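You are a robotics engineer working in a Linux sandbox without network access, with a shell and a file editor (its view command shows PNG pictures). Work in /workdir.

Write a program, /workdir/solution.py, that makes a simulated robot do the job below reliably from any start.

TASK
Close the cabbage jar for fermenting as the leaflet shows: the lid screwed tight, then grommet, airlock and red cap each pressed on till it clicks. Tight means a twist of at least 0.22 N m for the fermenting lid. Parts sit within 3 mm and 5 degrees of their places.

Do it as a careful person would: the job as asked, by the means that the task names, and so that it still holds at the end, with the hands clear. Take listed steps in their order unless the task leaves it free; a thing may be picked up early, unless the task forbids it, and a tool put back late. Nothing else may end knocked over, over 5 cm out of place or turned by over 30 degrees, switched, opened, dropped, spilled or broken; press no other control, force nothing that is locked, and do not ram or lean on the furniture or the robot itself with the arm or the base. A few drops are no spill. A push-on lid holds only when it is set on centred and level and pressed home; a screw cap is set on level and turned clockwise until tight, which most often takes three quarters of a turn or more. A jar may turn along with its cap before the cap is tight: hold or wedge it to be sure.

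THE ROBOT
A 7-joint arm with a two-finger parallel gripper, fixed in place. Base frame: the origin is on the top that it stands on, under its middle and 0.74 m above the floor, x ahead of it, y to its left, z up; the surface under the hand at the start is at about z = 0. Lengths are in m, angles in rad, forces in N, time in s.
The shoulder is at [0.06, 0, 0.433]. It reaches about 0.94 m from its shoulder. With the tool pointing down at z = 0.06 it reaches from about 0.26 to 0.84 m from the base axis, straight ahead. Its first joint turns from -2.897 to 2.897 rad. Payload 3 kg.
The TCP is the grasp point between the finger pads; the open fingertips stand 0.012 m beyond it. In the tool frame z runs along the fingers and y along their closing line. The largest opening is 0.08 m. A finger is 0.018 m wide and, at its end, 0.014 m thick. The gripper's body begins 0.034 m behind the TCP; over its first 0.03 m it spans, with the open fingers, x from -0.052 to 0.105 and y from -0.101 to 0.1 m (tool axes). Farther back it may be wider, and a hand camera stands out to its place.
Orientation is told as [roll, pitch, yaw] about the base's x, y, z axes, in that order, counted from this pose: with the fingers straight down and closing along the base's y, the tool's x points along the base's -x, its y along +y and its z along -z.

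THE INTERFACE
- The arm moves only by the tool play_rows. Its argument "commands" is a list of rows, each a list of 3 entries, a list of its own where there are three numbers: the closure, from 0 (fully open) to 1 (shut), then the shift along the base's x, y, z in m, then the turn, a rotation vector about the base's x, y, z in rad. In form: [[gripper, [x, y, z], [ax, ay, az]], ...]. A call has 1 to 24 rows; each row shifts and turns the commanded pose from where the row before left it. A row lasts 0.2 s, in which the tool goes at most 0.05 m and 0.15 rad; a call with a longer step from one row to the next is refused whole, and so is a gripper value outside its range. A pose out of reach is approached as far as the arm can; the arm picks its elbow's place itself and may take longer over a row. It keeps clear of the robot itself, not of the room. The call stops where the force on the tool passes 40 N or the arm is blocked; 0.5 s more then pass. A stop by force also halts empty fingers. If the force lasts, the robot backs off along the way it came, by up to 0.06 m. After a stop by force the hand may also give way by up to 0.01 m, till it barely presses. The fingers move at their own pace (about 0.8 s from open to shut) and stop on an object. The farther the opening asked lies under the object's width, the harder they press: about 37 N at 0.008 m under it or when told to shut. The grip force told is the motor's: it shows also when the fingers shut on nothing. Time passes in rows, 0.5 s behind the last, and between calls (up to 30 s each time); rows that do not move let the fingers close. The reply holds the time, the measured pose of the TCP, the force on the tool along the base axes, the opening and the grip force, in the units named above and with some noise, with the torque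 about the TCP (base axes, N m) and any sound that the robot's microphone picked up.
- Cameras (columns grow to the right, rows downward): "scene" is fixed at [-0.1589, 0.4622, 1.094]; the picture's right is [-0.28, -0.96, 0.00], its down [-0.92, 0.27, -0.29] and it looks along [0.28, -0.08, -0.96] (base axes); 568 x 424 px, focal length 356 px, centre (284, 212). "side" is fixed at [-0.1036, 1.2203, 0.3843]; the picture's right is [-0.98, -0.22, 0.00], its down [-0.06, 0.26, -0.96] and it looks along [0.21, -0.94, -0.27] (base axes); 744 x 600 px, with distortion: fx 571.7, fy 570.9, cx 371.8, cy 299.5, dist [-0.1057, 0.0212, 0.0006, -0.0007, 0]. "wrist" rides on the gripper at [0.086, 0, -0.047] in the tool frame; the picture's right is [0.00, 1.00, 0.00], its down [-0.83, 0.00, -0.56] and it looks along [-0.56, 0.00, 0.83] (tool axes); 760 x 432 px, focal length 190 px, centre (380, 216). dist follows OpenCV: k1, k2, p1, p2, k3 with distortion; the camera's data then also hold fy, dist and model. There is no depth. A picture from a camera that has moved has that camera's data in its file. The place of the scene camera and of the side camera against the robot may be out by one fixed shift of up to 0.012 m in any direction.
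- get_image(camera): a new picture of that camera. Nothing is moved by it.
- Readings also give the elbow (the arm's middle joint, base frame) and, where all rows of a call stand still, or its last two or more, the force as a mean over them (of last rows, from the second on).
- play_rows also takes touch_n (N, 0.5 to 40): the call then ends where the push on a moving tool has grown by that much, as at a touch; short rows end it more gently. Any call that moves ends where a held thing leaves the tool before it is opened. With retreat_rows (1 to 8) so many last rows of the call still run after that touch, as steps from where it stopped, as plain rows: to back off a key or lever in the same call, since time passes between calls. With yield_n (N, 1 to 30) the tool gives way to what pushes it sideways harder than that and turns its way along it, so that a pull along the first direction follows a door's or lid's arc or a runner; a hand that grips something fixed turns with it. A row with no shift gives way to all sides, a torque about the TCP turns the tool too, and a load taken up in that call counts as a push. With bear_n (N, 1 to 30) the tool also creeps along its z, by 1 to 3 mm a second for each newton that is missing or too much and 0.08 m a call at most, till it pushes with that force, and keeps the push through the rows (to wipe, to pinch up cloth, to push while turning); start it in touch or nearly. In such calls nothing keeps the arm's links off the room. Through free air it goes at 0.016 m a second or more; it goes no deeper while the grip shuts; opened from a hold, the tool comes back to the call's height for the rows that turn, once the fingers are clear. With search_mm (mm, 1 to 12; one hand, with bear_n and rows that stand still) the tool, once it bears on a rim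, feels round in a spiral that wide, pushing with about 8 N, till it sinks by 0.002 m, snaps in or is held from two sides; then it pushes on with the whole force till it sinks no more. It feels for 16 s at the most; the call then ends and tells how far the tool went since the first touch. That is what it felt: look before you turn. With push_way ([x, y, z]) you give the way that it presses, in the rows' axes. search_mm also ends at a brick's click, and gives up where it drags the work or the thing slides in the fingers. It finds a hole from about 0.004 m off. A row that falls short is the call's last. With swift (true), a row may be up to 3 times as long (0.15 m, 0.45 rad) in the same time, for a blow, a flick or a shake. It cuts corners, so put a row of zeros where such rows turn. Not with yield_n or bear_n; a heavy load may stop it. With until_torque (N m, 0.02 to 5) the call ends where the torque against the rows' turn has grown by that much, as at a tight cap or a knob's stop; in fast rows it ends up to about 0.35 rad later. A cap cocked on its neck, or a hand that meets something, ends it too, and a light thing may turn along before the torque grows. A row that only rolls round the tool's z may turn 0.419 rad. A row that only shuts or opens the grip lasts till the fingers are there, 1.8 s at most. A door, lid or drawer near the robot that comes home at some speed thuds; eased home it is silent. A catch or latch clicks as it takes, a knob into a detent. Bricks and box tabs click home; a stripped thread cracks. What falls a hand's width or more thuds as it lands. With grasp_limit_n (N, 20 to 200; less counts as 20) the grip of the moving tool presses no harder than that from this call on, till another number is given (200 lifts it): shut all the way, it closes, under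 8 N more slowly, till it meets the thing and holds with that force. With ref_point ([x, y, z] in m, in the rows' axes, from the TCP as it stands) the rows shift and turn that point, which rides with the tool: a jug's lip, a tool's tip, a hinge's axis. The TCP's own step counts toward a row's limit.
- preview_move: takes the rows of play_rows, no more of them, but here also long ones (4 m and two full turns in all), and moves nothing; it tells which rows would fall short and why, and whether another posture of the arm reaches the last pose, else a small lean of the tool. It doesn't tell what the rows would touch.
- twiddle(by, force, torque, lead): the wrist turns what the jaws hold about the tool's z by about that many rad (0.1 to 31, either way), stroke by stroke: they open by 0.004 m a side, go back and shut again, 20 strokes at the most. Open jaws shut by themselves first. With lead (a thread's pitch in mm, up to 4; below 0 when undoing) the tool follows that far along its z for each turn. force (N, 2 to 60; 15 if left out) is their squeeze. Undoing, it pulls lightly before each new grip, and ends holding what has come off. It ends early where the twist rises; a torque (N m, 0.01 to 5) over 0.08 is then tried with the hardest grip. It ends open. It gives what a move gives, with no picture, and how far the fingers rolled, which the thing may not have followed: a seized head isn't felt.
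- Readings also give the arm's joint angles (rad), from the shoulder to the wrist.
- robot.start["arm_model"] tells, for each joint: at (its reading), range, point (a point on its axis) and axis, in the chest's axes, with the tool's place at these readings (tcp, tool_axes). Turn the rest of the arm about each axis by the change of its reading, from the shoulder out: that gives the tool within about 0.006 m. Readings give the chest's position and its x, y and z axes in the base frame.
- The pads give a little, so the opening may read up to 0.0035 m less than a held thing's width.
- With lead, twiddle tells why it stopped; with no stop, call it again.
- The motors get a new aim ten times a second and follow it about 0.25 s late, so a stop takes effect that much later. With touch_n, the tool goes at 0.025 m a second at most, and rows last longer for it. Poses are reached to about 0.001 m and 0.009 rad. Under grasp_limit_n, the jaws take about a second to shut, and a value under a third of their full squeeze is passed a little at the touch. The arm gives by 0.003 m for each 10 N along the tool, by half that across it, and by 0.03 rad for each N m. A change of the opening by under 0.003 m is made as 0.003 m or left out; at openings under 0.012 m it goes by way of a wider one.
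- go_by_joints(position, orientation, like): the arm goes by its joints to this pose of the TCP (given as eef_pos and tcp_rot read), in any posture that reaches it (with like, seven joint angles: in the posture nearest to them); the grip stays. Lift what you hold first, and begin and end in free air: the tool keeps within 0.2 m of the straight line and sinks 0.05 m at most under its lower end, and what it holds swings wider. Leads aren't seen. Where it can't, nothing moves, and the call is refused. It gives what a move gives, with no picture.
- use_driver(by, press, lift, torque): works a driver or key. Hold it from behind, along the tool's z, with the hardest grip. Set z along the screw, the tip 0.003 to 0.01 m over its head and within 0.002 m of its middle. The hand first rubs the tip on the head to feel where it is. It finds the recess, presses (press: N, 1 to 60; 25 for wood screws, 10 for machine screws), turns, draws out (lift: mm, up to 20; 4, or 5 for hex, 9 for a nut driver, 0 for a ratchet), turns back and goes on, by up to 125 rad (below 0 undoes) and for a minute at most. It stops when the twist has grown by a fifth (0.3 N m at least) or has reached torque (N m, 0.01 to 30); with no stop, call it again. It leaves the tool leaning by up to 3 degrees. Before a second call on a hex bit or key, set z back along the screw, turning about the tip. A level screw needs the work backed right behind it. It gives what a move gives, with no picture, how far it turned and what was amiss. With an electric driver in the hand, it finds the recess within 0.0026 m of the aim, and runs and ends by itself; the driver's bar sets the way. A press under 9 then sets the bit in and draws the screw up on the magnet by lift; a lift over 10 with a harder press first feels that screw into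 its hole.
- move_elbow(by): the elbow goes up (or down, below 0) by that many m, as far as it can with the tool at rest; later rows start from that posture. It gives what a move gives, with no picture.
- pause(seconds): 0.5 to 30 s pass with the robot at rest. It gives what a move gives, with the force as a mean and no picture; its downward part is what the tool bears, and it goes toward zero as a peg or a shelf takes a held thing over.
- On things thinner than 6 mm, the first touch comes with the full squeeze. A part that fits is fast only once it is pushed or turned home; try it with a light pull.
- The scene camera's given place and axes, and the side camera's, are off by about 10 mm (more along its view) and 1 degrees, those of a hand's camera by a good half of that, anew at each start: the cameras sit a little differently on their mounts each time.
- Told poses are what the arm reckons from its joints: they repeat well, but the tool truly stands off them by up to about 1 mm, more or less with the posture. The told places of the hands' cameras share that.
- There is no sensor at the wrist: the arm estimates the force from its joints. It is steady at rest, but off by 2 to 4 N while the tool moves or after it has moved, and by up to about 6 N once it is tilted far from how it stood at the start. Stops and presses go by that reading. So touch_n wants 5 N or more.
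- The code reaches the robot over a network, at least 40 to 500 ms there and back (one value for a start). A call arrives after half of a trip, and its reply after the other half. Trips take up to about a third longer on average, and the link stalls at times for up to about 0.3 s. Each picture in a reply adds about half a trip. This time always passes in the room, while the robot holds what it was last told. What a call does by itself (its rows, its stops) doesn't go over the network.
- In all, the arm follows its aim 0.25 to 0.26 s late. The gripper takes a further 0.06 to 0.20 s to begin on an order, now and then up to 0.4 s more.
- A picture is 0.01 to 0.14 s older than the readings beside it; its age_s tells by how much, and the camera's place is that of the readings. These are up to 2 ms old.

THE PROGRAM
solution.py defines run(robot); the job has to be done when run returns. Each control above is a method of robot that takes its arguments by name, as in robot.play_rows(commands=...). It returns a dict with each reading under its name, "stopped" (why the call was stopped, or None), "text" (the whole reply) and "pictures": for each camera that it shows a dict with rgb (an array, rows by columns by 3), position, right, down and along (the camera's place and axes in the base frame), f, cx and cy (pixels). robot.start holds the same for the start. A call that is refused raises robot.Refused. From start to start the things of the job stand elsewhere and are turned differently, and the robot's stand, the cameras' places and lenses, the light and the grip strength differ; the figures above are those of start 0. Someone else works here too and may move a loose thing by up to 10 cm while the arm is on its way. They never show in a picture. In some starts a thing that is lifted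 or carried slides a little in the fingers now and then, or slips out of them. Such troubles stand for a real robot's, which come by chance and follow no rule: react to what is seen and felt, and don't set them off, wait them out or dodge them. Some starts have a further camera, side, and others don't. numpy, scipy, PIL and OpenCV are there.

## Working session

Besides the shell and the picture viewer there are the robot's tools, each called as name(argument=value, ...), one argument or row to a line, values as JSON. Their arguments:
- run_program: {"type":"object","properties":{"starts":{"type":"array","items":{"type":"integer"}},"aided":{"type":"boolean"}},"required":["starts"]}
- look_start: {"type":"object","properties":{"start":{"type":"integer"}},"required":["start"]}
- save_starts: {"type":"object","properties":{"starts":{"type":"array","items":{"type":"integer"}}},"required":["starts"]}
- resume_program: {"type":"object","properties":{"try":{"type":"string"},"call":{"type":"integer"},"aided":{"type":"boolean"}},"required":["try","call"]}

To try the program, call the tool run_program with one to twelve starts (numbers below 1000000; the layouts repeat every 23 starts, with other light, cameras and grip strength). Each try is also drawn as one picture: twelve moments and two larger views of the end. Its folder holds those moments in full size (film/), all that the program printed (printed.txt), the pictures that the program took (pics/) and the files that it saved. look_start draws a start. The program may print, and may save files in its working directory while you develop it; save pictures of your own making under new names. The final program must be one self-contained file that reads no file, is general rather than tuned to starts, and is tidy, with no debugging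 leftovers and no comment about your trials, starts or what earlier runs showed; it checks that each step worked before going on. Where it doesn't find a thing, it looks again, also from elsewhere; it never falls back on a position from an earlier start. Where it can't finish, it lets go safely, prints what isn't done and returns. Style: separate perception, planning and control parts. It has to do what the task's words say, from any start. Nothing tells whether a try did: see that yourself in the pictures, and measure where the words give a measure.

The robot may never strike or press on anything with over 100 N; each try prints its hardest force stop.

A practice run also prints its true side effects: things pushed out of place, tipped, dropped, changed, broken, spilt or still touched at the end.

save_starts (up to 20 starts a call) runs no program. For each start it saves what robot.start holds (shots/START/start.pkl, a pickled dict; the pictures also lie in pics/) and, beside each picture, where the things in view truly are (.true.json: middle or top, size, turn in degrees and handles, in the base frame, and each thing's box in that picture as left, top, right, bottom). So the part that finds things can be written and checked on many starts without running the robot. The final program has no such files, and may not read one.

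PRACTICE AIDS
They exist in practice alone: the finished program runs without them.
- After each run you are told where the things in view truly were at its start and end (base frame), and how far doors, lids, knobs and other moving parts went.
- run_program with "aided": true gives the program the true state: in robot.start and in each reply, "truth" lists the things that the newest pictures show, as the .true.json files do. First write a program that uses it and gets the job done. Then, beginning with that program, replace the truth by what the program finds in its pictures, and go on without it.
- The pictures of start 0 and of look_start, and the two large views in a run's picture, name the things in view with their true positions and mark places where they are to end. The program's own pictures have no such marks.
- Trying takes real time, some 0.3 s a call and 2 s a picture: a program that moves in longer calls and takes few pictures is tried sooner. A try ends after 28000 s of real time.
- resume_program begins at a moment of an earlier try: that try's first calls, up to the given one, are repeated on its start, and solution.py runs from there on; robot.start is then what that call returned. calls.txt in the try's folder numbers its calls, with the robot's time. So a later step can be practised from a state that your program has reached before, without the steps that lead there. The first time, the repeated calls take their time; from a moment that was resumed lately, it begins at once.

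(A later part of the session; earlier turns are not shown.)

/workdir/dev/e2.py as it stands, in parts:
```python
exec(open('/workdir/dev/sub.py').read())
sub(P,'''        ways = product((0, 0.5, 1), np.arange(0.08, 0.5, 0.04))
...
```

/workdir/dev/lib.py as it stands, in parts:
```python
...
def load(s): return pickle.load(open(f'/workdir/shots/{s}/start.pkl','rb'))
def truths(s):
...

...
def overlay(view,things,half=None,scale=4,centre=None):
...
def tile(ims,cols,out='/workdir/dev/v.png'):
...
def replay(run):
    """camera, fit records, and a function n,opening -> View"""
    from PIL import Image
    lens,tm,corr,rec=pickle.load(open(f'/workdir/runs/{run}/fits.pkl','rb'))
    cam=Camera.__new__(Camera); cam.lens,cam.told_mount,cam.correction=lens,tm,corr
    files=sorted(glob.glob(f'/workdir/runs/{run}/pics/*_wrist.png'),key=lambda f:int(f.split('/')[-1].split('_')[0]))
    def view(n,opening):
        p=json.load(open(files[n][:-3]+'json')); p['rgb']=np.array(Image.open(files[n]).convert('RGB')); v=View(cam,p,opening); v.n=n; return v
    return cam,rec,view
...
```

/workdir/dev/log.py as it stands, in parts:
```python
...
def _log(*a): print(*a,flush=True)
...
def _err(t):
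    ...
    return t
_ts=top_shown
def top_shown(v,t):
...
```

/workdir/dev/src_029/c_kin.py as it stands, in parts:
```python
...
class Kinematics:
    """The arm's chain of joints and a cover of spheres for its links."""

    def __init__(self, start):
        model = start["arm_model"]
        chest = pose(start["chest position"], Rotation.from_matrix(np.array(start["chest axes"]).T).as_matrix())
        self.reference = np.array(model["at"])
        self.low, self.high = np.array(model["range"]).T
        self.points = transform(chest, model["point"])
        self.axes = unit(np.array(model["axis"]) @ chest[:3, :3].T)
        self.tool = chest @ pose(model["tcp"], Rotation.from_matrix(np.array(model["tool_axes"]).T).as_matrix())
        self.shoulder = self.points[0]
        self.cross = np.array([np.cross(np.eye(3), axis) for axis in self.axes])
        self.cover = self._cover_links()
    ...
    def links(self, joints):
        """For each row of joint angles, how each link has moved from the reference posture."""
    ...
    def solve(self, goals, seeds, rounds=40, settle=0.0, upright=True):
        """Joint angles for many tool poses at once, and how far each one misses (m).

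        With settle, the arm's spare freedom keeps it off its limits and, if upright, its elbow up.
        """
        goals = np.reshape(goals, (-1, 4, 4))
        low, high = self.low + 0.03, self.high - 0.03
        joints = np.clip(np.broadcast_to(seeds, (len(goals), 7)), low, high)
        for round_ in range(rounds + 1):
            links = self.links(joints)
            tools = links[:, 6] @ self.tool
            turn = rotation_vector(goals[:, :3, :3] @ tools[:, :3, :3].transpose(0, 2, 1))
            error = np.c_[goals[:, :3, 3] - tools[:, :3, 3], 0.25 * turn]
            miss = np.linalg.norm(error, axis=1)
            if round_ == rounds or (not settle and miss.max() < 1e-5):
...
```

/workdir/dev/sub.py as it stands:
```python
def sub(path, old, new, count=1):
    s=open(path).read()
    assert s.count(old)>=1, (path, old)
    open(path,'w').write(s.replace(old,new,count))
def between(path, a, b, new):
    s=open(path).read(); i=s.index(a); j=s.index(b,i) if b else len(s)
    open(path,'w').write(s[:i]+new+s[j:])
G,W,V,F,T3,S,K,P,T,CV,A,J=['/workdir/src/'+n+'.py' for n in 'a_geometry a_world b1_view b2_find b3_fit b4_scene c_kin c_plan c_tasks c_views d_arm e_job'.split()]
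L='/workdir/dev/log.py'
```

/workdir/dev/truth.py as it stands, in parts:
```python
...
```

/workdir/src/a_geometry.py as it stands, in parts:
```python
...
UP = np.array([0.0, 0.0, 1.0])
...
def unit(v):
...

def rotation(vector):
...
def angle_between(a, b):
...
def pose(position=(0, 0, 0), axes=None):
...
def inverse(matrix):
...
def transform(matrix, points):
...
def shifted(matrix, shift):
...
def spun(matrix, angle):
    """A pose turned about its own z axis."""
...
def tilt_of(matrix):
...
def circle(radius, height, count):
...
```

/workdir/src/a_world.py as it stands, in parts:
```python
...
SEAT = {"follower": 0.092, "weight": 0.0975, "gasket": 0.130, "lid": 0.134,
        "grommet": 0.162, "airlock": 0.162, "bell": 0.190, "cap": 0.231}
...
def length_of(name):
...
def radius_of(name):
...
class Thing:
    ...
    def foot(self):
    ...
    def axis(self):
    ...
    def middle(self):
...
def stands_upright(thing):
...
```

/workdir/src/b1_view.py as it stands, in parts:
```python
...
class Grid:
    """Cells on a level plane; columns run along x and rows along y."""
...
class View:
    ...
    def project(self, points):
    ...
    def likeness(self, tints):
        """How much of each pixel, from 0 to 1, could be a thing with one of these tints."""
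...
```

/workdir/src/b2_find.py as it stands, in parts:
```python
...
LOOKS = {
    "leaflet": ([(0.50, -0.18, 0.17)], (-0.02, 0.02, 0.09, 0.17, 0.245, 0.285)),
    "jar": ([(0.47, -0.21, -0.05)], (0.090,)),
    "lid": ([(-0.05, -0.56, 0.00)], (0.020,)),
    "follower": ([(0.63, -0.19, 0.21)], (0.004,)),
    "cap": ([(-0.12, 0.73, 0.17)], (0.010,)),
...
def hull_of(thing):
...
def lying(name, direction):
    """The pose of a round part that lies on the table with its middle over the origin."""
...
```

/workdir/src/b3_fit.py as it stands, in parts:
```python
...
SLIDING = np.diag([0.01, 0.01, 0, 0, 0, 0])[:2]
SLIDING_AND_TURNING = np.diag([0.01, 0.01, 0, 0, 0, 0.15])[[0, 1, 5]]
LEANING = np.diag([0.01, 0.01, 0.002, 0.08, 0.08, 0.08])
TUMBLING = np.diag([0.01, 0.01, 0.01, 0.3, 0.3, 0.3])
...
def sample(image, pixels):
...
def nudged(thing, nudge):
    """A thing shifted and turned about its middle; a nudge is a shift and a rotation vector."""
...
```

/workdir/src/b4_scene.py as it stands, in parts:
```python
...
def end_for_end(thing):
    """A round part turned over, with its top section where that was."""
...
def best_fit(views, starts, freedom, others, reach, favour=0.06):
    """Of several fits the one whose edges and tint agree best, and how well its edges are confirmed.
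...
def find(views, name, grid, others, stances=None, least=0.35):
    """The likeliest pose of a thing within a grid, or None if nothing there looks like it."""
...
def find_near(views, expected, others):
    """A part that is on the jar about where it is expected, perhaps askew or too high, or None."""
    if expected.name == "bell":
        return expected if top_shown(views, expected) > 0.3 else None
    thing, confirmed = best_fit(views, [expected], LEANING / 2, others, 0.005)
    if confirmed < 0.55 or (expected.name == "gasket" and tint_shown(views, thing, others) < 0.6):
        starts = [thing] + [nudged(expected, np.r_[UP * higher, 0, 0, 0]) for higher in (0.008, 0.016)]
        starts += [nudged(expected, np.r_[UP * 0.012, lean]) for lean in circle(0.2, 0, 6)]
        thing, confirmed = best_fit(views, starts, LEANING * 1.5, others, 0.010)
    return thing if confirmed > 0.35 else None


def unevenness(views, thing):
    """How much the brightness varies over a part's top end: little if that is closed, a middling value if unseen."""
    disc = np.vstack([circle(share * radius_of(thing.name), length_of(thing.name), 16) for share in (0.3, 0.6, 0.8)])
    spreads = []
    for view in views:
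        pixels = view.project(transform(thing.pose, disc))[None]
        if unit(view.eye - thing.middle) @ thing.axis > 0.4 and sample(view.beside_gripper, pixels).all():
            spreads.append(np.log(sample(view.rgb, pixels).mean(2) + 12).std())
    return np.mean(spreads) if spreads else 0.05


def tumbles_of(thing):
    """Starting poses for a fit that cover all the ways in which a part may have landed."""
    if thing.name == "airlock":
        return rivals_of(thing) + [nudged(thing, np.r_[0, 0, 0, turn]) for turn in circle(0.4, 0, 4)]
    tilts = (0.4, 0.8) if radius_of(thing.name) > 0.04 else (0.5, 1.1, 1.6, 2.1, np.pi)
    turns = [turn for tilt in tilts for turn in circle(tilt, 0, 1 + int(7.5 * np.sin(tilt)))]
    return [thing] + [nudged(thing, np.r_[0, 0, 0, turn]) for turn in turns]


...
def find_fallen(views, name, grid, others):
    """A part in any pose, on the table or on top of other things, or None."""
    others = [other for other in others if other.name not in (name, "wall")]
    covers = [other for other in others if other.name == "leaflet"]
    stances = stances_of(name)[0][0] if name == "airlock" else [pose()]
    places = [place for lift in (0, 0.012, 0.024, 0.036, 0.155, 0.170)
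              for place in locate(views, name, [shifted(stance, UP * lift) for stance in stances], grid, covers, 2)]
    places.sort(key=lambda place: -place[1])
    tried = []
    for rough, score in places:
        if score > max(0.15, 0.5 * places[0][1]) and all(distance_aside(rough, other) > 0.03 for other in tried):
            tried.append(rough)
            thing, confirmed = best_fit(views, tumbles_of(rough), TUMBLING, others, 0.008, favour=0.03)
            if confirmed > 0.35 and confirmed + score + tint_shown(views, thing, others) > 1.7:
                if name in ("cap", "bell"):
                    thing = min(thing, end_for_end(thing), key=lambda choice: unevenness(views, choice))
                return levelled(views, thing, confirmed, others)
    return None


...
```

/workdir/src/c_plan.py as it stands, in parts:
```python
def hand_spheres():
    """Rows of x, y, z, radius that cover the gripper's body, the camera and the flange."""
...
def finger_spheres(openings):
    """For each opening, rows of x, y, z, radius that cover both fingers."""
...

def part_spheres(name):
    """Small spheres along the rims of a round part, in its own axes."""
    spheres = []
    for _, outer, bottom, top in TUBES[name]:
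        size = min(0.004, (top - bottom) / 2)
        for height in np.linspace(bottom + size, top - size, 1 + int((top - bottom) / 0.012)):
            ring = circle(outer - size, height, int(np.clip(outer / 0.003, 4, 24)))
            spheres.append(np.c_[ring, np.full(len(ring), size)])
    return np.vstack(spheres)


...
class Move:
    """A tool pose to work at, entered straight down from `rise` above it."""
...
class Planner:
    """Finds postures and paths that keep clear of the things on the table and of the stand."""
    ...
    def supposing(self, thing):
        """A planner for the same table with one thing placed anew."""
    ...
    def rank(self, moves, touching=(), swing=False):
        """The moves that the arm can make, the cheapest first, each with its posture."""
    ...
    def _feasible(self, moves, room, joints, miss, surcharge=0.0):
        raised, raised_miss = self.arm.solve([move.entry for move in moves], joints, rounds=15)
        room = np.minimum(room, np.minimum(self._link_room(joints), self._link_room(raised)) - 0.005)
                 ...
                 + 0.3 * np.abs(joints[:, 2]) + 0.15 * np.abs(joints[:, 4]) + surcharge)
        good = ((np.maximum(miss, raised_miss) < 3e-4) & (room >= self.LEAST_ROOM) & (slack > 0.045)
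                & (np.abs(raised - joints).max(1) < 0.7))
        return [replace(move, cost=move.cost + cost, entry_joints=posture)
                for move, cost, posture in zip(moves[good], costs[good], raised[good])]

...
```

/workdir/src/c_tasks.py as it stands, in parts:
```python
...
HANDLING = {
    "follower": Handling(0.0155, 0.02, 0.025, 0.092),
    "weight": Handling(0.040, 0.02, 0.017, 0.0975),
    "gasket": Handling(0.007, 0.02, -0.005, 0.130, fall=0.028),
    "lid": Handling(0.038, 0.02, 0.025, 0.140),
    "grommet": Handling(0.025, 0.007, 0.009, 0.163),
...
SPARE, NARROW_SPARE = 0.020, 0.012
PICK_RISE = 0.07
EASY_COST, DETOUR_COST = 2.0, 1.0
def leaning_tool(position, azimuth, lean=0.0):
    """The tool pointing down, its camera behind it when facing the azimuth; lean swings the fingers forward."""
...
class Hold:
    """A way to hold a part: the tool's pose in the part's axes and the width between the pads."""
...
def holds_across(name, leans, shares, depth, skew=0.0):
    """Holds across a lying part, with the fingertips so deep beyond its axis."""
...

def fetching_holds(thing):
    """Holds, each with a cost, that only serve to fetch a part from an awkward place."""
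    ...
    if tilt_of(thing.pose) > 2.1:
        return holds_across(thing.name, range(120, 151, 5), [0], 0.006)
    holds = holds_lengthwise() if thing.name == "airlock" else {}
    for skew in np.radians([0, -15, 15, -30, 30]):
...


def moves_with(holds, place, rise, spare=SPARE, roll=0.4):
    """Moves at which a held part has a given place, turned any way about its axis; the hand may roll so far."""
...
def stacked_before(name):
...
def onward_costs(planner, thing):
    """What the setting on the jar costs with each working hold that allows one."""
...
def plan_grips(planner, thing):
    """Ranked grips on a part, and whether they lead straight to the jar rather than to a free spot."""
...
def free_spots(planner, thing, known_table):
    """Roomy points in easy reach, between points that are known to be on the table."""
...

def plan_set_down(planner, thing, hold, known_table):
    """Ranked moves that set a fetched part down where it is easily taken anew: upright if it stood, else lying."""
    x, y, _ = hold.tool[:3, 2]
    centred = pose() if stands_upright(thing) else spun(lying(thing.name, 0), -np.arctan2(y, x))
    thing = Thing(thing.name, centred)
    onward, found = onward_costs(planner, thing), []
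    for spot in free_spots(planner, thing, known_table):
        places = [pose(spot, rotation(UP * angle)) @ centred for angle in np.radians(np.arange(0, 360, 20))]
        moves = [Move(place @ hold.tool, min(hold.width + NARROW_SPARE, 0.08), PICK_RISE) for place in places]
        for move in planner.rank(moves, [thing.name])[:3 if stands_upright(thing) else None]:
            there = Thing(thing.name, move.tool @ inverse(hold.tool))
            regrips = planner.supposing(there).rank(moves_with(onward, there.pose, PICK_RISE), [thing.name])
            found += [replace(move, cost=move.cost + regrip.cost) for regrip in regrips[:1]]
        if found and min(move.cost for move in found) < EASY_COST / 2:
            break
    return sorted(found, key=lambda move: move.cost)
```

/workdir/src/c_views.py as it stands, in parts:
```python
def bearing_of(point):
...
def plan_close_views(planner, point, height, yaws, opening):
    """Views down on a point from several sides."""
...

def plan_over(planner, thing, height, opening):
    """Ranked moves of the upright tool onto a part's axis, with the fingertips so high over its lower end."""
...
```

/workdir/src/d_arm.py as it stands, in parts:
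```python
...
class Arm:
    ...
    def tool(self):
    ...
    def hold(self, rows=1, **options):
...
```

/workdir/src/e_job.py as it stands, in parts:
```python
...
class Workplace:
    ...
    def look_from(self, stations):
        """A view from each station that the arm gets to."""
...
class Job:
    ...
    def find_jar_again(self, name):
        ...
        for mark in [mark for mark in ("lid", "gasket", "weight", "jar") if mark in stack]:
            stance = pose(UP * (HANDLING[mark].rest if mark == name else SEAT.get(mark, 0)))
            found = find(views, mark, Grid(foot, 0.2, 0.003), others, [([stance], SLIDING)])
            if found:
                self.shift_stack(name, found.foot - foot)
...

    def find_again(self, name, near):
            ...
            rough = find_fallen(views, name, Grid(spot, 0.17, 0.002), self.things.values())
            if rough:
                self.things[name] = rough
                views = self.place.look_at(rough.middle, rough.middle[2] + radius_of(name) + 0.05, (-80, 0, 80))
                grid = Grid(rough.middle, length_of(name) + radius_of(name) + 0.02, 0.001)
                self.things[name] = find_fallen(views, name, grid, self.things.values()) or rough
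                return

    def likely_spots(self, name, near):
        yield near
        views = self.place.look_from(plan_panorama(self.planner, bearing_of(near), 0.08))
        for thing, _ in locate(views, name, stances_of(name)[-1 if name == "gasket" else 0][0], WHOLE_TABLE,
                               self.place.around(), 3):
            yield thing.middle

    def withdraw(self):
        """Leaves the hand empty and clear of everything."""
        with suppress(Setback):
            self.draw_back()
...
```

```bash
cd /workdir; cat > /tmp/e.py <<'E'
exec(open('/workdir/dev/sub.py').read())
# joint margins
sub(K,'''    """The arm's chain of joints and a cover of spheres for its links."""

''','''    """The arm's chain of joints and a cover of spheres for its links."""

    MARGINS = np.array([0.045, 0.045, 0.045, 0.015, 0.045, 0.045, 0.045])  # kept from the joints' limits

''')
sub(K,"low, high = self.low + 0.03, self.high - 0.03","low, high = self.low + self.MARGINS, self.high - self.MARGINS")
sub(P,'''        good = ((np.maximum(miss, raised_miss) < 3e-4) & (room >= self.LEAST_ROOM) & (slack > 0.045)
                & (np.abs(raised - joints).max(1) < 0.7))
''','''        good = (np.maximum(miss, raised_miss) < 3e-4) & (room >= self.LEAST_ROOM)
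        good &= np.abs(raised - joints).max(1) < 0.7
''')
sub(P,'''def part_spheres(name):''','''def lowest_point(tool, spheres):
    return float((transform(tool, spheres[:, :3])[:, 2] - spheres[:, 3]).min())


def part_spheres(name):''')
sub(T,'''        return holds_across(thing.name, range(120, 151, 5), [0], 0.006)
''','''        holds = holds_across(thing.name, range(110, 166, 5), [0], 0.006)
        return {hold: 3 * (tilt_of(stance) - np.pi / 2) for hold in holds for stance in release_poses(thing, hold)[:1]}
''')
sub(T,'''def fetching_holds(thing):''','''def resting_pose(thing, hold):
    """How a fetched part is to rest over the origin: upright if it stood, else lying with the hand above it."""
    x, y, _ = hold.tool[:3, 2]
    return pose() if stands_upright(thing) else spun(lying(thing.name, 0), -np.arctan2(y, x))


def release_poses(thing, hold):
    """Poses to let a part go in with the hand clear of the table: as it is to rest, or a little raised or tipped."""
    poses = []
    for tip in (0,) if stands_upright(thing) else (0, 0.1, 0.2, 0.3):
        tipped = pose(axes=rotation([0, tip, 0])) @ resting_pose(thing, hold)
        fingers = lowest_point(tipped @ hold.tool, finger_spheres(hold.width)[0])
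        depth = min(hull_of(Thing(thing.name, tipped))[:, 2].min(), fingers - 0.001, 0)
        if lowest_point(tipped @ hold.tool, hand_spheres()) - depth > 0.0025:
            poses.append(shifted(tipped, -UP * depth))
    return poses


def fetching_holds(thing):''')
between(T,'def plan_set_down(',None,'''def plan_set_down(planner, thing, hold, known_table):
    """Ranked moves that set a fetched part down where it is easily taken anew."""
    rested = Thing(thing.name, resting_pose(thing, hold))
    onward, found = onward_costs(planner, rested), []
    for release, spot in product(release_poses(thing, hold)[:1], free_spots(planner, rested, known_table)):
        places = [pose(spot, rotation(UP * angle)) @ release for angle in np.radians(np.arange(0, 360, 20))]
        moves = [Move(place @ hold.tool, min(hold.width + NARROW_SPARE, 0.08), PICK_RISE) for place in places]
        for move in planner.rank(moves, [thing.name])[:3 if stands_upright(thing) else None]:
            there = Thing(thing.name, move.tool @ inverse(release @ hold.tool) @ rested.pose)
            regrips = planner.supposing(there).rank(moves_with(onward, there.pose, PICK_RISE), [thing.name])
            found += [replace(move, cost=move.cost + regrip.cost) for regrip in regrips[:1]]
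        if found and min(move.cost for move in found) < EASY_COST / 2:
            break
    return sorted(found, key=lambda move: move.cost)


''')
sub(J,'''            stance = pose(UP * (HANDLING[mark].rest if mark == name else SEAT.get(mark, 0)))
            found = find(views, mark, Grid(foot, 0.2, 0.003), others, [([stance], SLIDING)])
''','''            stance = [pose(UP * SEAT.get(mark, 0))], SLIDING_AND_SINKING
            found = find(views, mark, Grid(foot, 0.2, 0.003), others, [stance])
''')
sub(T3,'''SLIDING_AND_TURNING =''','''SLIDING_AND_SINKING = np.diag([0.01, 0.01, 0.003, 0, 0, 0])[:3]
SLIDING_AND_TURNING =''')
E
python3 /tmp/e.py; cat > /tmp/u.py <<'E'
exec(open('/workdir/dev/lib.py').read())
np.set_printoptions(precision=3,suppress=True,linewidth=200)
for s in map(int,sys.argv[1:]):
  S=load(s); K=Kinematics(S); W=truths(s)
  known=[t.foot for t in W.values() if t.name!='wall']
  for name in ('grommet','cap','bell'):
    things={k:v for k,v in W.items()}
    for n in stacked_before(name)[1:]: things[n]=Thing(n,pose([*W['jar'].foot[:2],SEAT[n]]))
    pl=Planner(K,things); spot=free_spots(pl,things[name],known)[1]
    things[name]=Thing(name,pose(spot+UP*length_of(name),rotation([np.pi,0,0])))
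    t0=time.time(); g,d=plan_grips(pl,things[name])
    if not g: print(s,name,'no grip'); continue
    m=g[0]; rested=things.pop(name); hold=Hold(inverse(rested.pose)@m.tool,m.hold.width)
    sd=plan_set_down(pl,rested,hold,known)
    print(s,name,d,'cost %.2f'%m.cost,'lean %.0f'%np.degrees(angle_between(m.tool[:3,2],-UP)),'camera z %.2f'%m.tool[2,0],end=' | ')
    if not sd: print('no set down'); continue
    P=sd[0].tool@inverse(hold.tool)
    print('set cost %.2f tilt %.0f lean %.0f'%(sd[0].cost,np.degrees(tilt_of(P)),np.degrees(angle_between(sd[0].tool[:3,2],-UP))),end=' | ')
    ax=P[:3,2]; things[name]=Thing(name,shifted(lying(name,np.arctan2(ax[1],ax[0])),P[:3,3]*(1,1,0)))
    g,d=plan_grips(pl,things[name])
    print(d,'cost %.2f lean %.0f camera z %.2f'%(g[0].cost,np.degrees(angle_between(g[0].tool[:3,2],-UP)),g[0].tool[2,0]),'%.1fs'%(time.time()-t0))
E
python3 /tmp/u.py 1 3 13 18 7
```

```text
1 grommet False cost 0.60 lean 25 camera z -0.42 | set cost 3.05 tilt 101 lean 54 | True cost 1.77 lean 45 camera z 0.71 2.7s
1 cap False cost 0.37 lean 25 camera z -0.42 | set cost 3.47 tilt 96 lean 59 | True cost 1.82 lean 55 camera z 0.82 3.4s
1 bell False cost 0.23 lean 65 camera z 0.91 | set cost 0.46 tilt 90 lean 25 | True cost 0.00 lean 0 camera z 0.00 3.6s
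3 grommet False cost 0.64 lean 25 camera z -0.42 | set cost 3.19 tilt 101 lean 54 | True cost 1.79 lean 45 camera z 0.71 2.8s
3 cap False cost 0.37 lean 25 camera z -0.42 | set cost 3.45 tilt 96 lean 59 | True cost 1.84 lean 55 camera z 0.82 3.1s
3 bell False cost 0.30 lean 35 camera z -0.57 | set cost 0.50 tilt 96 lean 49 | True cost 0.17 lean 10 camera z -0.17 3.9s
13 grommet False cost 0.61 lean 25 camera z -0.42 | set cost 3.05 tilt 101 lean 54 | True cost 1.67 lean 45 camera z 0.71 2.8s
13 cap False cost 0.37 lean 25 camera z -0.42 | set cost 3.36 tilt 96 lean 59 | True cost 1.81 lean 55 camera z 0.82 3.3s
13 bell False cost 0.18 lean 65 camera z 0.91 | set cost 0.46 tilt 90 lean 25 | True cost 0.00 lean 0 camera z 0.00 3.5s
18 grommet False cost 0.60 lean 25 camera z -0.42 | set cost 3.05 tilt 101 lean 54 | True cost 1.81 lean 45 camera z 0.71 3.6s
18 cap False cost 0.37 lean 25 camera z -0.42 | set cost 3.38 tilt 96 lean 59 | True cost 1.82 lean 55 camera z 0.82 4.1s
18 bell False cost 0.15 lean 65 camera z 0.91 | set cost 0.46 tilt 90 lean 25 | True cost 0.01 lean 0 camera z 0.00 3.9s
7 grommet False cost 0.60 lean 25 camera z -0.42 | set cost 3.05 tilt 101 lean 54 | True cost 1.83 lean 45 camera z 0.71 2.6s
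7 cap False cost 0.37 lean 25 camera z -0.42 | set cost 3.37 tilt 96 lean 59 | True cost 1.81 lean 55 camera z 0.82 3.4s
7 bell False cost 0.16 lean 65 camera z 0.91 | set cost 0.46 tilt 90 lean 25 | True cost 0.01 lean 0 camera z 0.00 3.1s
```

```bash
cd /workdir; ls runs | sed 's/_start.*//' | uniq -c | tail -22 | tr '\n' ' '; cat > /tmp/b3.py <<'E'
exec(open('/workdir/dev/lib.py').read())
import os
def une(view,thing,shares=(.2,.4,.6)):
    disc = np.vstack([circle(share * radius_of(thing.name), length_of(thing.name), 16) for share in shares])
    pixels = view.project(transform(thing.pose, disc))[None]
    return np.log(sample(view.rgb, pixels).mean(2) + 12).std() if sample(view.beside_gripper,pixels).all() else np.nan
out={'cap':[],'bell':[]}
for run in sorted(os.listdir('runs')):
    if run<'040' or run[:3] in('052','054','055') or not os.path.exists(f'runs/{run}/fits.pkl'): continue
    try: cam,rec,view=replay(run)
    except Exception as e: continue
    for name in out:
        rs=[r for r in rec if r['things'][0][0]==name and len(r['views'])==1 and r['views'][0][1]<HANDLING[name].width+0.002 and r['out'][0][2,3]<0.05]
        if rs:
            try:
                r=rs[0]; v=view(*r['views'][0]); t=Thing(name,r['out'][0]); out[name].append('%.3f/%.2f'%(une(v,t),unit(v.eye-t.foot-t.axis*length_of(name))@t.axis))
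            except Exception as e: pass
for k,v in out.items(): print(k,' '.join(v))
for s in (3,7,14):
    cam,rec,view=replay(f'052_start{s}')
    for d in pickle.load(open(f'runs/052_start{s}/drops.pkl','rb')):
        u=d['truth']; name=d['name']
        if name in out and u and u['centre'][2]>0 and abs(u['tilt']-90)>60:
            V=[view(n,0.08) for n in d['views']]; t=Thing(name,pose(np.array(u['centre'])-UP*length_of(name)/2))
            t=best_fit(V,[t],SLIDING,[],0.004)[0]
            print(s,name,u['tilt'],['%.3f/%.2f'%(une(v,t),unit(v.eye-t.foot-t.axis*length_of(name))@t.axis) for v in V])
E
python3 /tmp/b3.py
```

```text
      1 034       1 035       1 036       1 037       1 038       1 039       1 040       1 041       1 042       1 043       1 044       1 045       3 046       1 047       8 048       1 049       1 050       6 051       7 052       1 053       4 054       1 055 cap 0.036/0.23 0.054/0.50 0.113/0.94 0.060/0.49 0.022/0.54 0.057/0.42 0.057/0.85 0.035/0.56 0.057/0.52 0.054/0.48 0.053/0.52 0.069/0.48 0.073/0.52
bell nan/0.47 nan/0.83 0.048/0.44 0.078/0.83 0.211/0.16 0.059/0.42 nan/0.53 0.059/0.55 nan/0.83 0.082/0.84 0.053/0.52 nan/0.48 nan/0.51
3 cap 180 ['0.058/0.86', '0.077/0.92', '0.054/1.00']
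```

```bash
cd /workdir; cat > /tmp/b4.py <<'E'
exec(open('/workdir/dev/lib.py').read())
import os
def crop(v,t,size=200):
    c=v.project(t.foot+t.axis*length_of(t.name)); half=1.8*radius_of(t.name)*190/((t.middle-v.eye)@v.pose[:3,2]); scale=size/2/half
    M=np.array([[scale,0,-scale*(c[0]-half)],[0,scale,-scale*(c[1]-half)]])
    return np.clip(cv2.warpAffine(v.rgb,M,(size,)*2,flags=cv2.INTER_CUBIC),0,255).astype(np.uint8)[:,:,::-1].copy()
ims=[]
for name in ('cap','bell'):
  k=0
  for run in sorted(os.listdir('runs')):
    if run<'048' or run[:3] in('052','054','055') or not os.path.exists(f'runs/{run}/fits.pkl'): continue
    cam,rec,view=replay(run)
    rs=[r for r in rec if r['things'][0][0]==name and len(r['views'])==1 and r['out'][0][2,3]<0.05]
    if len(rs)>1 and k<9:
        k+=1
        for r in rs[:2]: ims.append(crop(view(*r['views'][0]),Thing(name,r['out'][0])))
import glob
for run in glob.glob('runs/052_*'):
    cam,rec,view=replay(run[5:])
    if not os.path.exists(run+'/drops.pkl'): continue
    for d in pickle.load(open(run+'/drops.pkl','rb')):
        u=d['truth']; name=d['name']
        if name in ('cap','bell') and u and u['centre'][2]>0 and abs(u['tilt']-90)>60:
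            t=Thing(name,pose(np.array(u['centre'])-UP*length_of(name)/2)); print(run,name,u['tilt'])
            ims+=[crop(view(n,0.08),t) for n in d['views']]
tile(ims,9)
E
python3 /tmp/b4.py
```

```text
runs/052_start13 bell 0
runs/052_start12 cap 0
runs/052_start3 cap 180
runs/052_start1 cap 180
```

View /workdir/dev/v.png

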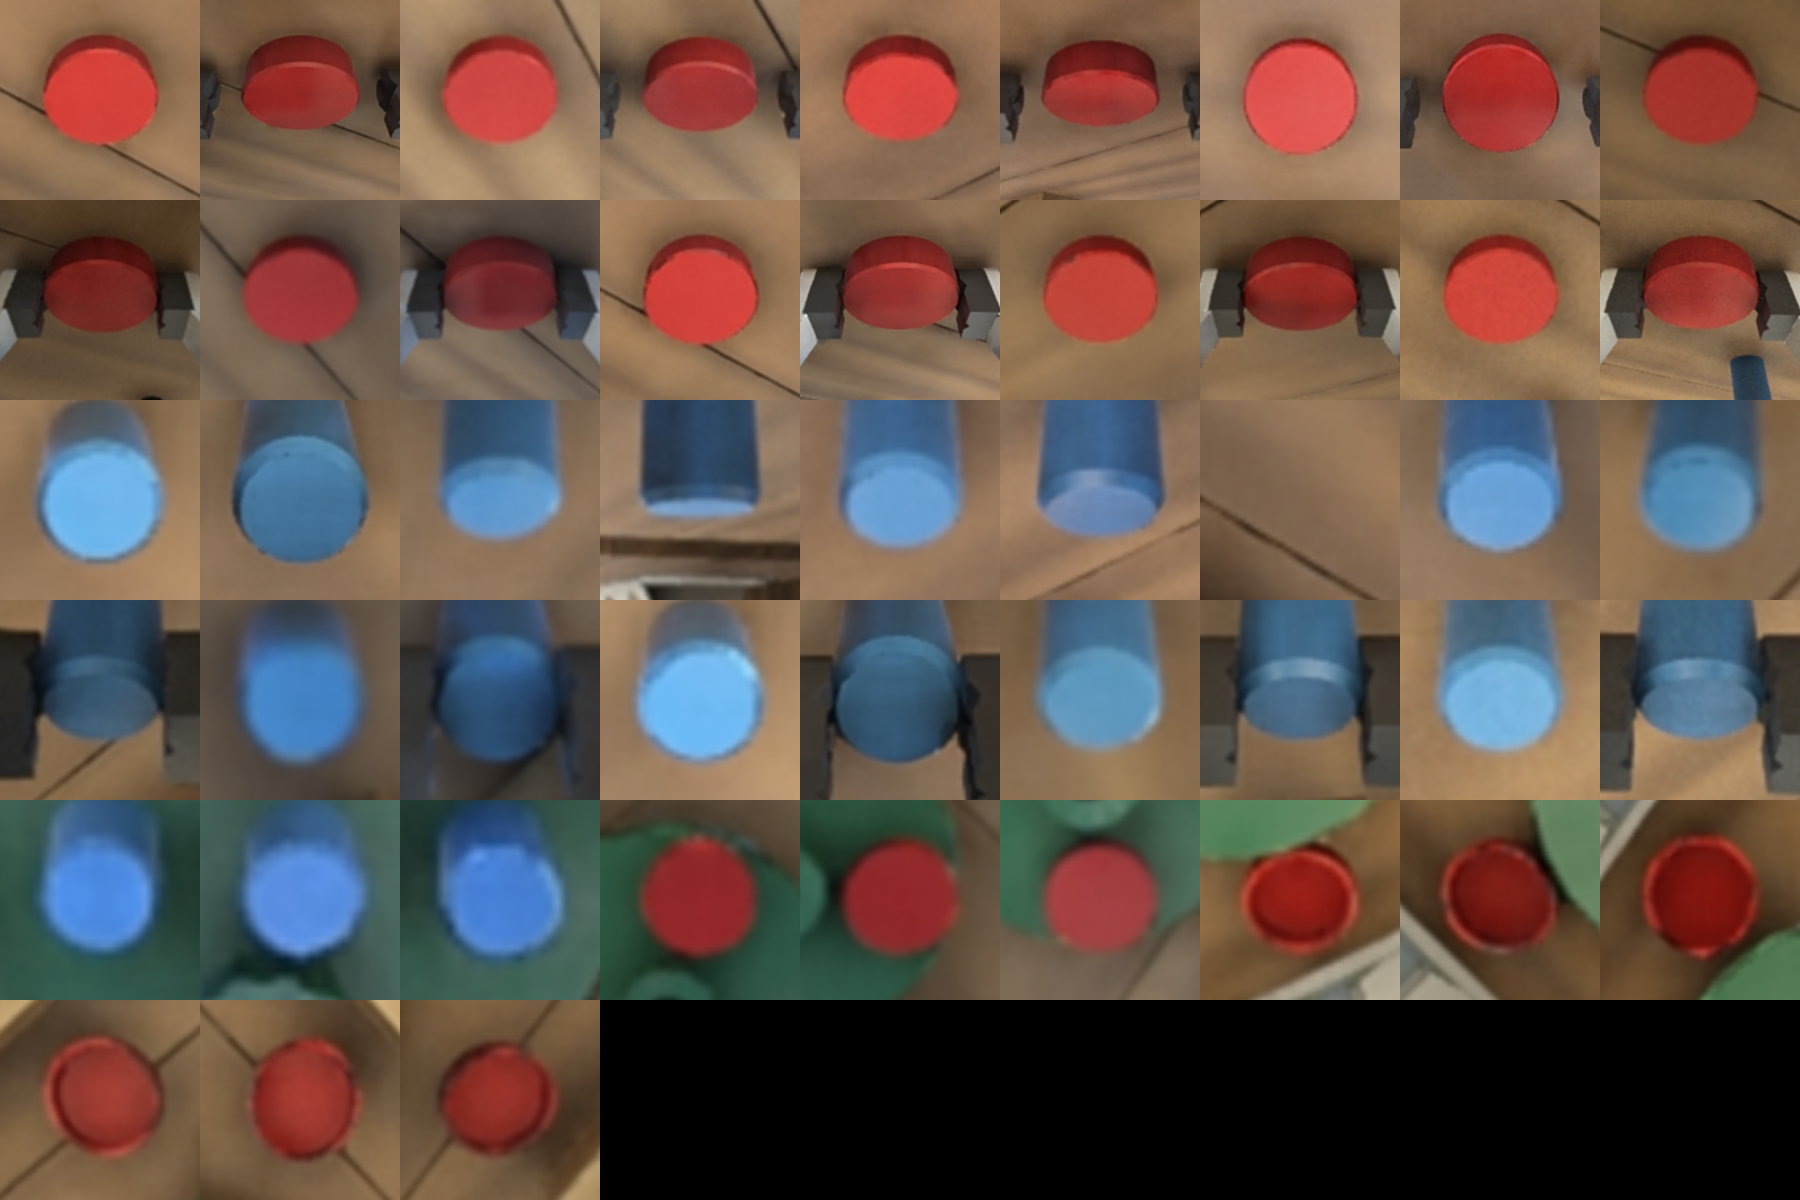

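```bash
cd /workdir; cat > /tmp/b5.py <<'E'
exec(open('/workdir/dev/lib.py').read())
import os,glob
def rim(view,thing):
    rings=np.array([circle(share*radius_of(thing.name),length_of(thing.name),24) for share in np.linspace(0.5,1.0,11)])
    pixels=view.project(transform(thing.pose,rings))
    light=np.log(sample(view.rgb,pixels).max(2)+12)
    rise=(light-np.minimum.accumulate(light))
    like=sample(view.likeness(LOOKS[thing.name][0]),pixels)
    return '%.2f/%.2f(%.1f)'%(np.median(rise.max(0)),np.median((rise*(like>0.4)).max(0)),unit(view.eye-thing.foot-thing.axis*length_of(thing.name))@thing.axis)
for name in ('cap','bell'):
  o=[];o2=[]
  for run in sorted(os.listdir('runs')):
    if run<'048' or run[:3] in('052','055') or not os.path.exists(f'runs/{run}/fits.pkl'): continue
    cam,rec,view=replay(run)
    rs=[r for r in rec if r['things'][0][0]==name and len(r['views'])==1 and r['out'][0][2,3]<0.05]
    if len(rs)>1:
        o.append(rim(view(*rs[0]['views'][0]),Thing(name,rs[0]['out'][0])))
        o2.append(rim(view(*rs[1]['views'][0]),Thing(name,rs[1]['out'][0])))
  print(name,'closed',' '.join(o)); print('   in hand',' '.join(o2))
for run in glob.glob('runs/052_*'):
    cam,rec,view=replay(run[5:])
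    if not os.path.exists(run+'/drops.pkl'): continue
    for d in pickle.load(open(run+'/drops.pkl','rb')):
        u=d['truth']; name=d['name']
        if name in ('cap','bell') and u and u['centre'][2]>0 and abs(u['tilt']-90)>60:
            V=[view(n,0.08) for n in d['views']]
            t=Thing(name,pose(np.array(u['centre'])-UP*length_of(name)/2)); t=best_fit(V,[t],TUMBLING,[],0.004)[0]
            print(run,name,u['tilt'],[rim(v,t) for v in V])
for run,groups in (('054_start3',[[95,96,97],[98],[99],[110,111,112],[113],[114]]),('054_start13',[[77,78,79],[80],[81]])):
    cam,rec,view=replay(run)
    for ns in groups:
        rs=[r for r in rec if r['things'][0][0]=='bell' and max(v[0] for v in r['views'])>=max(ns)]
        t=Thing('bell',rs[0]['out'][0]); V=[view(n,rs[0]['views'][0][1] if len(ns)==1 else 0.08) for n in ns]
        if len(ns)>1: t=best_fit(V,[t],TUMBLING,[],0.004)[0]
        for lab,c in (('open',t),('closed',end_for_end(t))):
            for v in V:
                if unit(v.eye-c.foot-c.axis*0.035)@c.axis>0.1: print(run,v.n,lab,rim(v,c))
E
python3 /tmp/b5.py
```

```text
cap closed 0.01/0.01(0.8) 0.01/0.01(0.8) 0.01/0.01(0.8) 0.01/0.01(0.9) 0.01/0.01(0.8) 0.01/0.01(0.8) 0.00/0.00(0.8) 0.01/0.01(0.8) 0.01/0.01(0.8) 0.01/0.01(0.8) 0.01/0.01(0.9)
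   in hand 0.01/0.01(0.5) 0.02/0.02(0.5) 0.02/0.02(0.4) 0.03/0.03(0.8) 0.02/0.02(0.6) 0.07/0.06(0.5) 0.01/0.01(0.5) 0.04/0.04(0.5) 0.03/0.02(0.5) 0.06/0.05(0.5) 0.01/0.01(0.8)
bell closed 0.00/0.00(0.9) 0.00/0.00(0.6) 0.00/0.00(0.8) 0.02/0.00(0.8) 0.01/0.01(0.8) 0.00/0.00(0.9) 0.01/0.01(0.9) 0.00/0.00(0.8) 0.01/0.01(0.8) 0.00/0.00(0.8) 0.01/0.01(0.8) 0.00/0.00(0.8)
   in hand 0.01/0.01(0.8) 0.03/0.02(0.2) 0.00/0.00(0.4) 0.01/0.01(0.8) 0.02/0.01(0.6) 0.01/0.01(0.8) 0.04/0.02(0.8) 0.01/0.00(0.5) 0.01/0.01(0.5) 0.01/0.01(0.5) 0.01/0.00(0.4) 0.00/0.00(0.5)
runs/052_start13 bell 0 ['0.00/0.00(1.0)', '0.00/0.00(1.0)', '0.00/0.00(0.9)']
runs/052_start12 cap 0 ['0.00/0.00(1.0)', '0.00/0.00(1.0)', '0.00/0.00(0.9)']
runs/052_start3 cap 180 ['0.24/0.24(0.9)', '0.17/0.17(0.9)', '0.24/0.24(1.0)']
runs/052_start1 cap 180 ['0.16/0.16(1.0)', '0.06/0.01(1.0)', '0.04/0.03(0.9)']
054_start3 97 open 0.24/0.19(0.2)
054_start3 95 closed 0.15/0.12(0.4)
054_start3 96 closed 0.01/0.00(0.3)
054_start3 98 open 0.28/0.28(0.6)
054_start3 99 open 0.20/0.20(0.8)
054_start3 111 closed 0.14/0.14(0.5)
054_start3 113 open 0.24/0.13(0.5)
054_start3 114 open 0.38/0.38(0.8)
054_start13 78 closed 0.05/0.05(0.5)
054_start13 80 open 0.39/0.34(0.5)
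054_start13 81 open 0.29/0.29(0.8)
```

```bash
cd /workdir; cat > /tmp/e.py <<'E'
exec(open('/workdir/dev/sub.py').read())
between(S,'def unevenness(','def tumbles_of(','''def rim_shine(view, thing):
    """How much a part's top end brightens toward its rim: much if that end is open, hardly at all if closed."""
    rings = [circle(share * radius_of(thing.name), length_of(thing.name), 24) for share in np.linspace(0.5, 1, 11)]
    light = np.log(sample(view.rgb, view.project(transform(thing.pose, rings))).max(2) + 12)
    return np.median((light - np.minimum.accumulate(light)).max(0))


def right_way_round(views, thing):
    """A cap or bell, whose two ends have the same outline, with its closed end as its top."""
    def facing(view, choice):
        return unit(view.eye - transform(choice.pose, UP * length_of(choice.name))) @ choice.axis

    seen = max(thing, end_for_end(thing), key=lambda choice: max(facing(view, choice) for view in views))
    is_open = any(rim_shine(view, seen) > 0.07 for view in views if facing(view, seen) > 0.6)
    return end_for_end(seen) if is_open else seen


''')
sub(S,'''                if name in ("cap", "bell"):
                    thing = min(thing, end_for_end(thing), key=lambda choice: unevenness(views, choice))
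''','')
sub(S,'''    if expected.name == "bell":
        return expected if top_shown(views, expected) > 0.3 else None
''','''    if expected.name == "bell":
        raised = nudged(expected, np.r_[UP * 0.028, 0, 0, 0])
        if top_shown(views, raised) < 0.3:
            return expected if top_shown(views, expected) > 0.3 else None
        expected = raised
''')
sub(CV,'''def plan_over(''','''def plan_end_view(planner, thing, opening):
    """Ranked moves to look at either end of a lying part."""
    return planner.rank([Move(leaning_tool(thing.middle + UP * height, bearing_of(end * thing.axis), lean), opening,
                              cost=20 * height - 2 * lean)
                         for end in (-1, 1) for height in (0.04, 0.05, 0.07) for lean in (0.15, 0.3, 0.45, 0.6)])


def plan_over(''')
between(J,'''            if rough:
                self.things[name] = rough''','''    def likely_spots''','''            if rough:
                self.things[name] = rough
                return self.look_closer(rough)

    def look_closer(self, rough):
        """Measures a part from close by, and finds out which way round a cap or bell is."""
        name, hollow = rough.name, rough.name in ("cap", "bell")
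        stations = plan_close_views(self.planner, rough.middle, rough.middle[2] + radius_of(name) + 0.05,
                                    (-80, 0, 80), 0.08)
        if hollow and abs(rough.axis[2]) < 0.7:
            stations.append(plan_end_view(self.planner, rough, 0.08))
        views = self.place.look_from(stations)
        grid = Grid(rough.middle, length_of(name) + radius_of(name) + 0.02, 0.001)
        thing = find_fallen(views, name, grid, self.things.values()) or rough
        self.things[name] = right_way_round(views, thing) if hollow else thing

''')
sub(L,"_ts=top_shown","""_rs=rim_shine
def rim_shine(v,t):
    c=_rs(v,t); _log('  pic',v.n,'rim %.2f'%c); return c
_rw=right_way_round
def right_way_round(v,t):
    t=_rw(v,t); _log('  right way',_err(t)); return t
_ts=top_shown""")
E
python3 /tmp/e.py; cat > /tmp/b6.py <<'E'
exec(open('/workdir/dev/lib.py').read())
import os,re
for run in sorted(os.listdir('runs')):
    if run<'045' or not os.path.exists(f'runs/{run}/fits.pkl'): continue
    txt=open(f'runs/{run}/printed.txt').read(); cam,rec,view=replay(run)
    for m in re.finditer(r'pic (\d+) top_shown ([\d.]+)',txt):
        n=int(m[1]); rs=[r for r in rec if r['things'][0][0]=='airlock' and r['jointly'] and r['views'][0][0]<=n]
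        if not rs: continue
        V=[view(k,0.08) for k in (n-1,n)]; e=Thing('bell',pose([*rs[-1]['out'][0][:2,3],0.19]))
        t=find_near(V,e,[Thing('airlock',rs[-1]['out'][0])])
        print(run,m[2],[round(top_shown(V,nudged(e,np.r_[UP*h,0,0,0])),2) for h in (0,0.015,0.02,0.028,0.035)],t and t.middle.round(3))
E
python3 /tmp/b6.py
```

```text
046_start11 0.82 [0.82, 0.63, 0.63, 0.5, 0.04] [0.749 0.047 0.238]
046_start12 0.93 [0.93, 0.82, 0.72, 0.63, 0.37] None
046_start13 0.97 [0.97, 0.86, 0.76, 0.67, 0.48] [ 0.505 -0.019  0.243]
048_start14 0.92 [0.92, 0.78, 0.68, 0.64, 0.37] [ 0.527 -0.051  0.242]
048_start17 0.88 [0.88, 0.81, 0.73, 0.66, 0.42] None
048_start20 0.95 [0.95, 0.86, 0.76, 0.68, 0.51] None
048_start22 0.89 [0.89, 0.77, 0.69, 0.65, 0.36] [0.322 0.407 0.241]
054_start13 0.95 [0.95, 0.95, 0.89, 0.66, 0.61] [ 0.505 -0.014  0.244]
```

```bash
cd /workdir; cat > /tmp/b7.py <<'E'
exec(open('/workdir/dev/lib.py').read())
import os,re
ims=[]
for run in ('046_start11','046_start13','048_start20','054_start13'):
    txt=open(f'runs/{run}/printed.txt').read(); cam,rec,view=replay(run)
    m=re.search(r'pic (\d+) top_shown ([\d.]+)',txt)
    n=int(m[1]); rs=[r for r in rec if r['things'][0][0]=='airlock' and r['jointly'] and r['views'][0][0]<=n]
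    e=Thing('bell',pose([*rs[-1]['out'][0][:2,3],0.19]))
    for k in (n-1,n):
        v=view(k,0.08); ims.append(overlay(v,[e],55,4,centre=e.foot+UP*0.04)); print(v.eye-e.foot)
tile(ims,4)
E
python3 /tmp/b7.py
```

```text
[-0.08302865  0.06325031  0.15687753]
[-0.07506119 -0.07437764  0.15737256]
[-0.04138382  0.06910373  0.17227052]
[-0.03851123 -0.06944076  0.17203844]
[-0.05448469  0.05893053  0.17048849]
[-0.02452187 -0.07615091  0.17009186]
[-0.04051724  0.06886932  0.17224347]
[-0.0386748  -0.06936955  0.1722441 ]
```

View /workdir/dev/v.png

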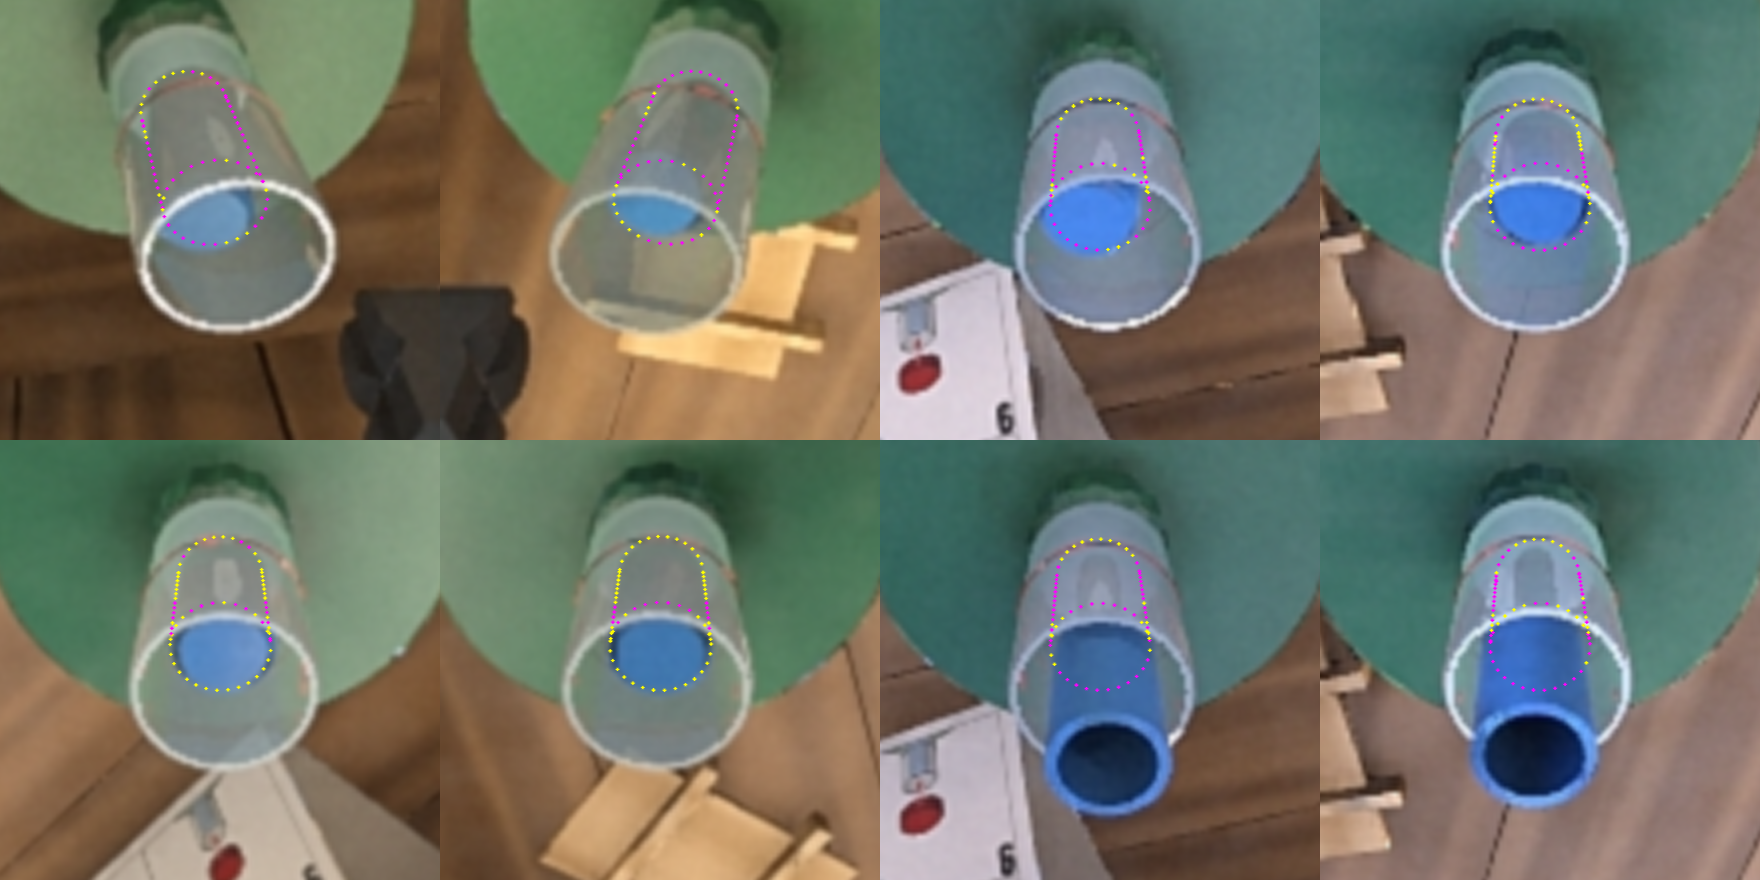

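```bash
cd /workdir; cat > /tmp/b6.py <<'E'
exec(open('/workdir/dev/lib.py').read())
import os,re
def blue(views,t,h):
    o=[]
    for v in views:
        p=v.project(t.foot+circle(0.004,0.035+h,8))[None]
        x=sample(v.tints,p)[0]; o.append(np.median(x[:,2]-x[:,1]))
    return np.round(o,2)
for run in sorted(os.listdir('runs')):
    if run<'030' or not os.path.exists(f'runs/{run}/fits.pkl'): continue
    txt=open(f'runs/{run}/printed.txt').read(); cam,rec,view=replay(run)
    for m in re.finditer(r'pic (\d+) top_shown ([\d.]+)',txt):
        n=int(m[1]); rs=[r for r in rec if r['things'][0][0]=='airlock' and r['jointly'] and r['views'][0][0]<=n]
        if not rs: continue
        try: V=[view(k,0.08) for k in (n-1,n)]
        except Exception: continue
        e=Thing('bell',pose([*rs[-1]['out'][0][:2,3],0.19]))
        r0=[r for r in rec if r['things'][0][0]=='airlock' and len(r['views'])==2 and not r['jointly'] and r['out'][0][2,3]>0.15]
        print(run,*[blue(V,e,h) for h in (0.002,0.022,0.028)],'empty',blue([view(*v) for v in r0[-1]['views']],e,0.002) if r0 else '')
E
python3 /tmp/b6.py
```

```text
046_start11 [1.15 1.37] [0.7  0.54] [0.69 0.47] empty [0.61 0.59]
046_start12 [1.26 1.37] [0.62 0.59] [0.62 0.56] empty [0.59 0.55]
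046_start13 [1.41 1.46] [0.59 0.67] [0.58 0.6 ] empty [0.54 0.54]
048_start14 [1.03 1.39] [0.62 0.54] [0.63 0.55] empty [0.53 0.49]
048_start17 [1.4  0.94] [0.54 0.7 ] [0.54 0.7 ] empty [0.51 0.53]
048_start20 [1.22 1.41] [0.61 0.62] [0.6  0.61] empty [0.51 0.51]
048_start22 [0.9  1.29] [0.63 0.56] [0.64 0.55] empty [0.55 0.51]
054_start13 [1.19 1.35] [1.2  1.31] [1.19 1.17] empty [0.56 0.55]
```

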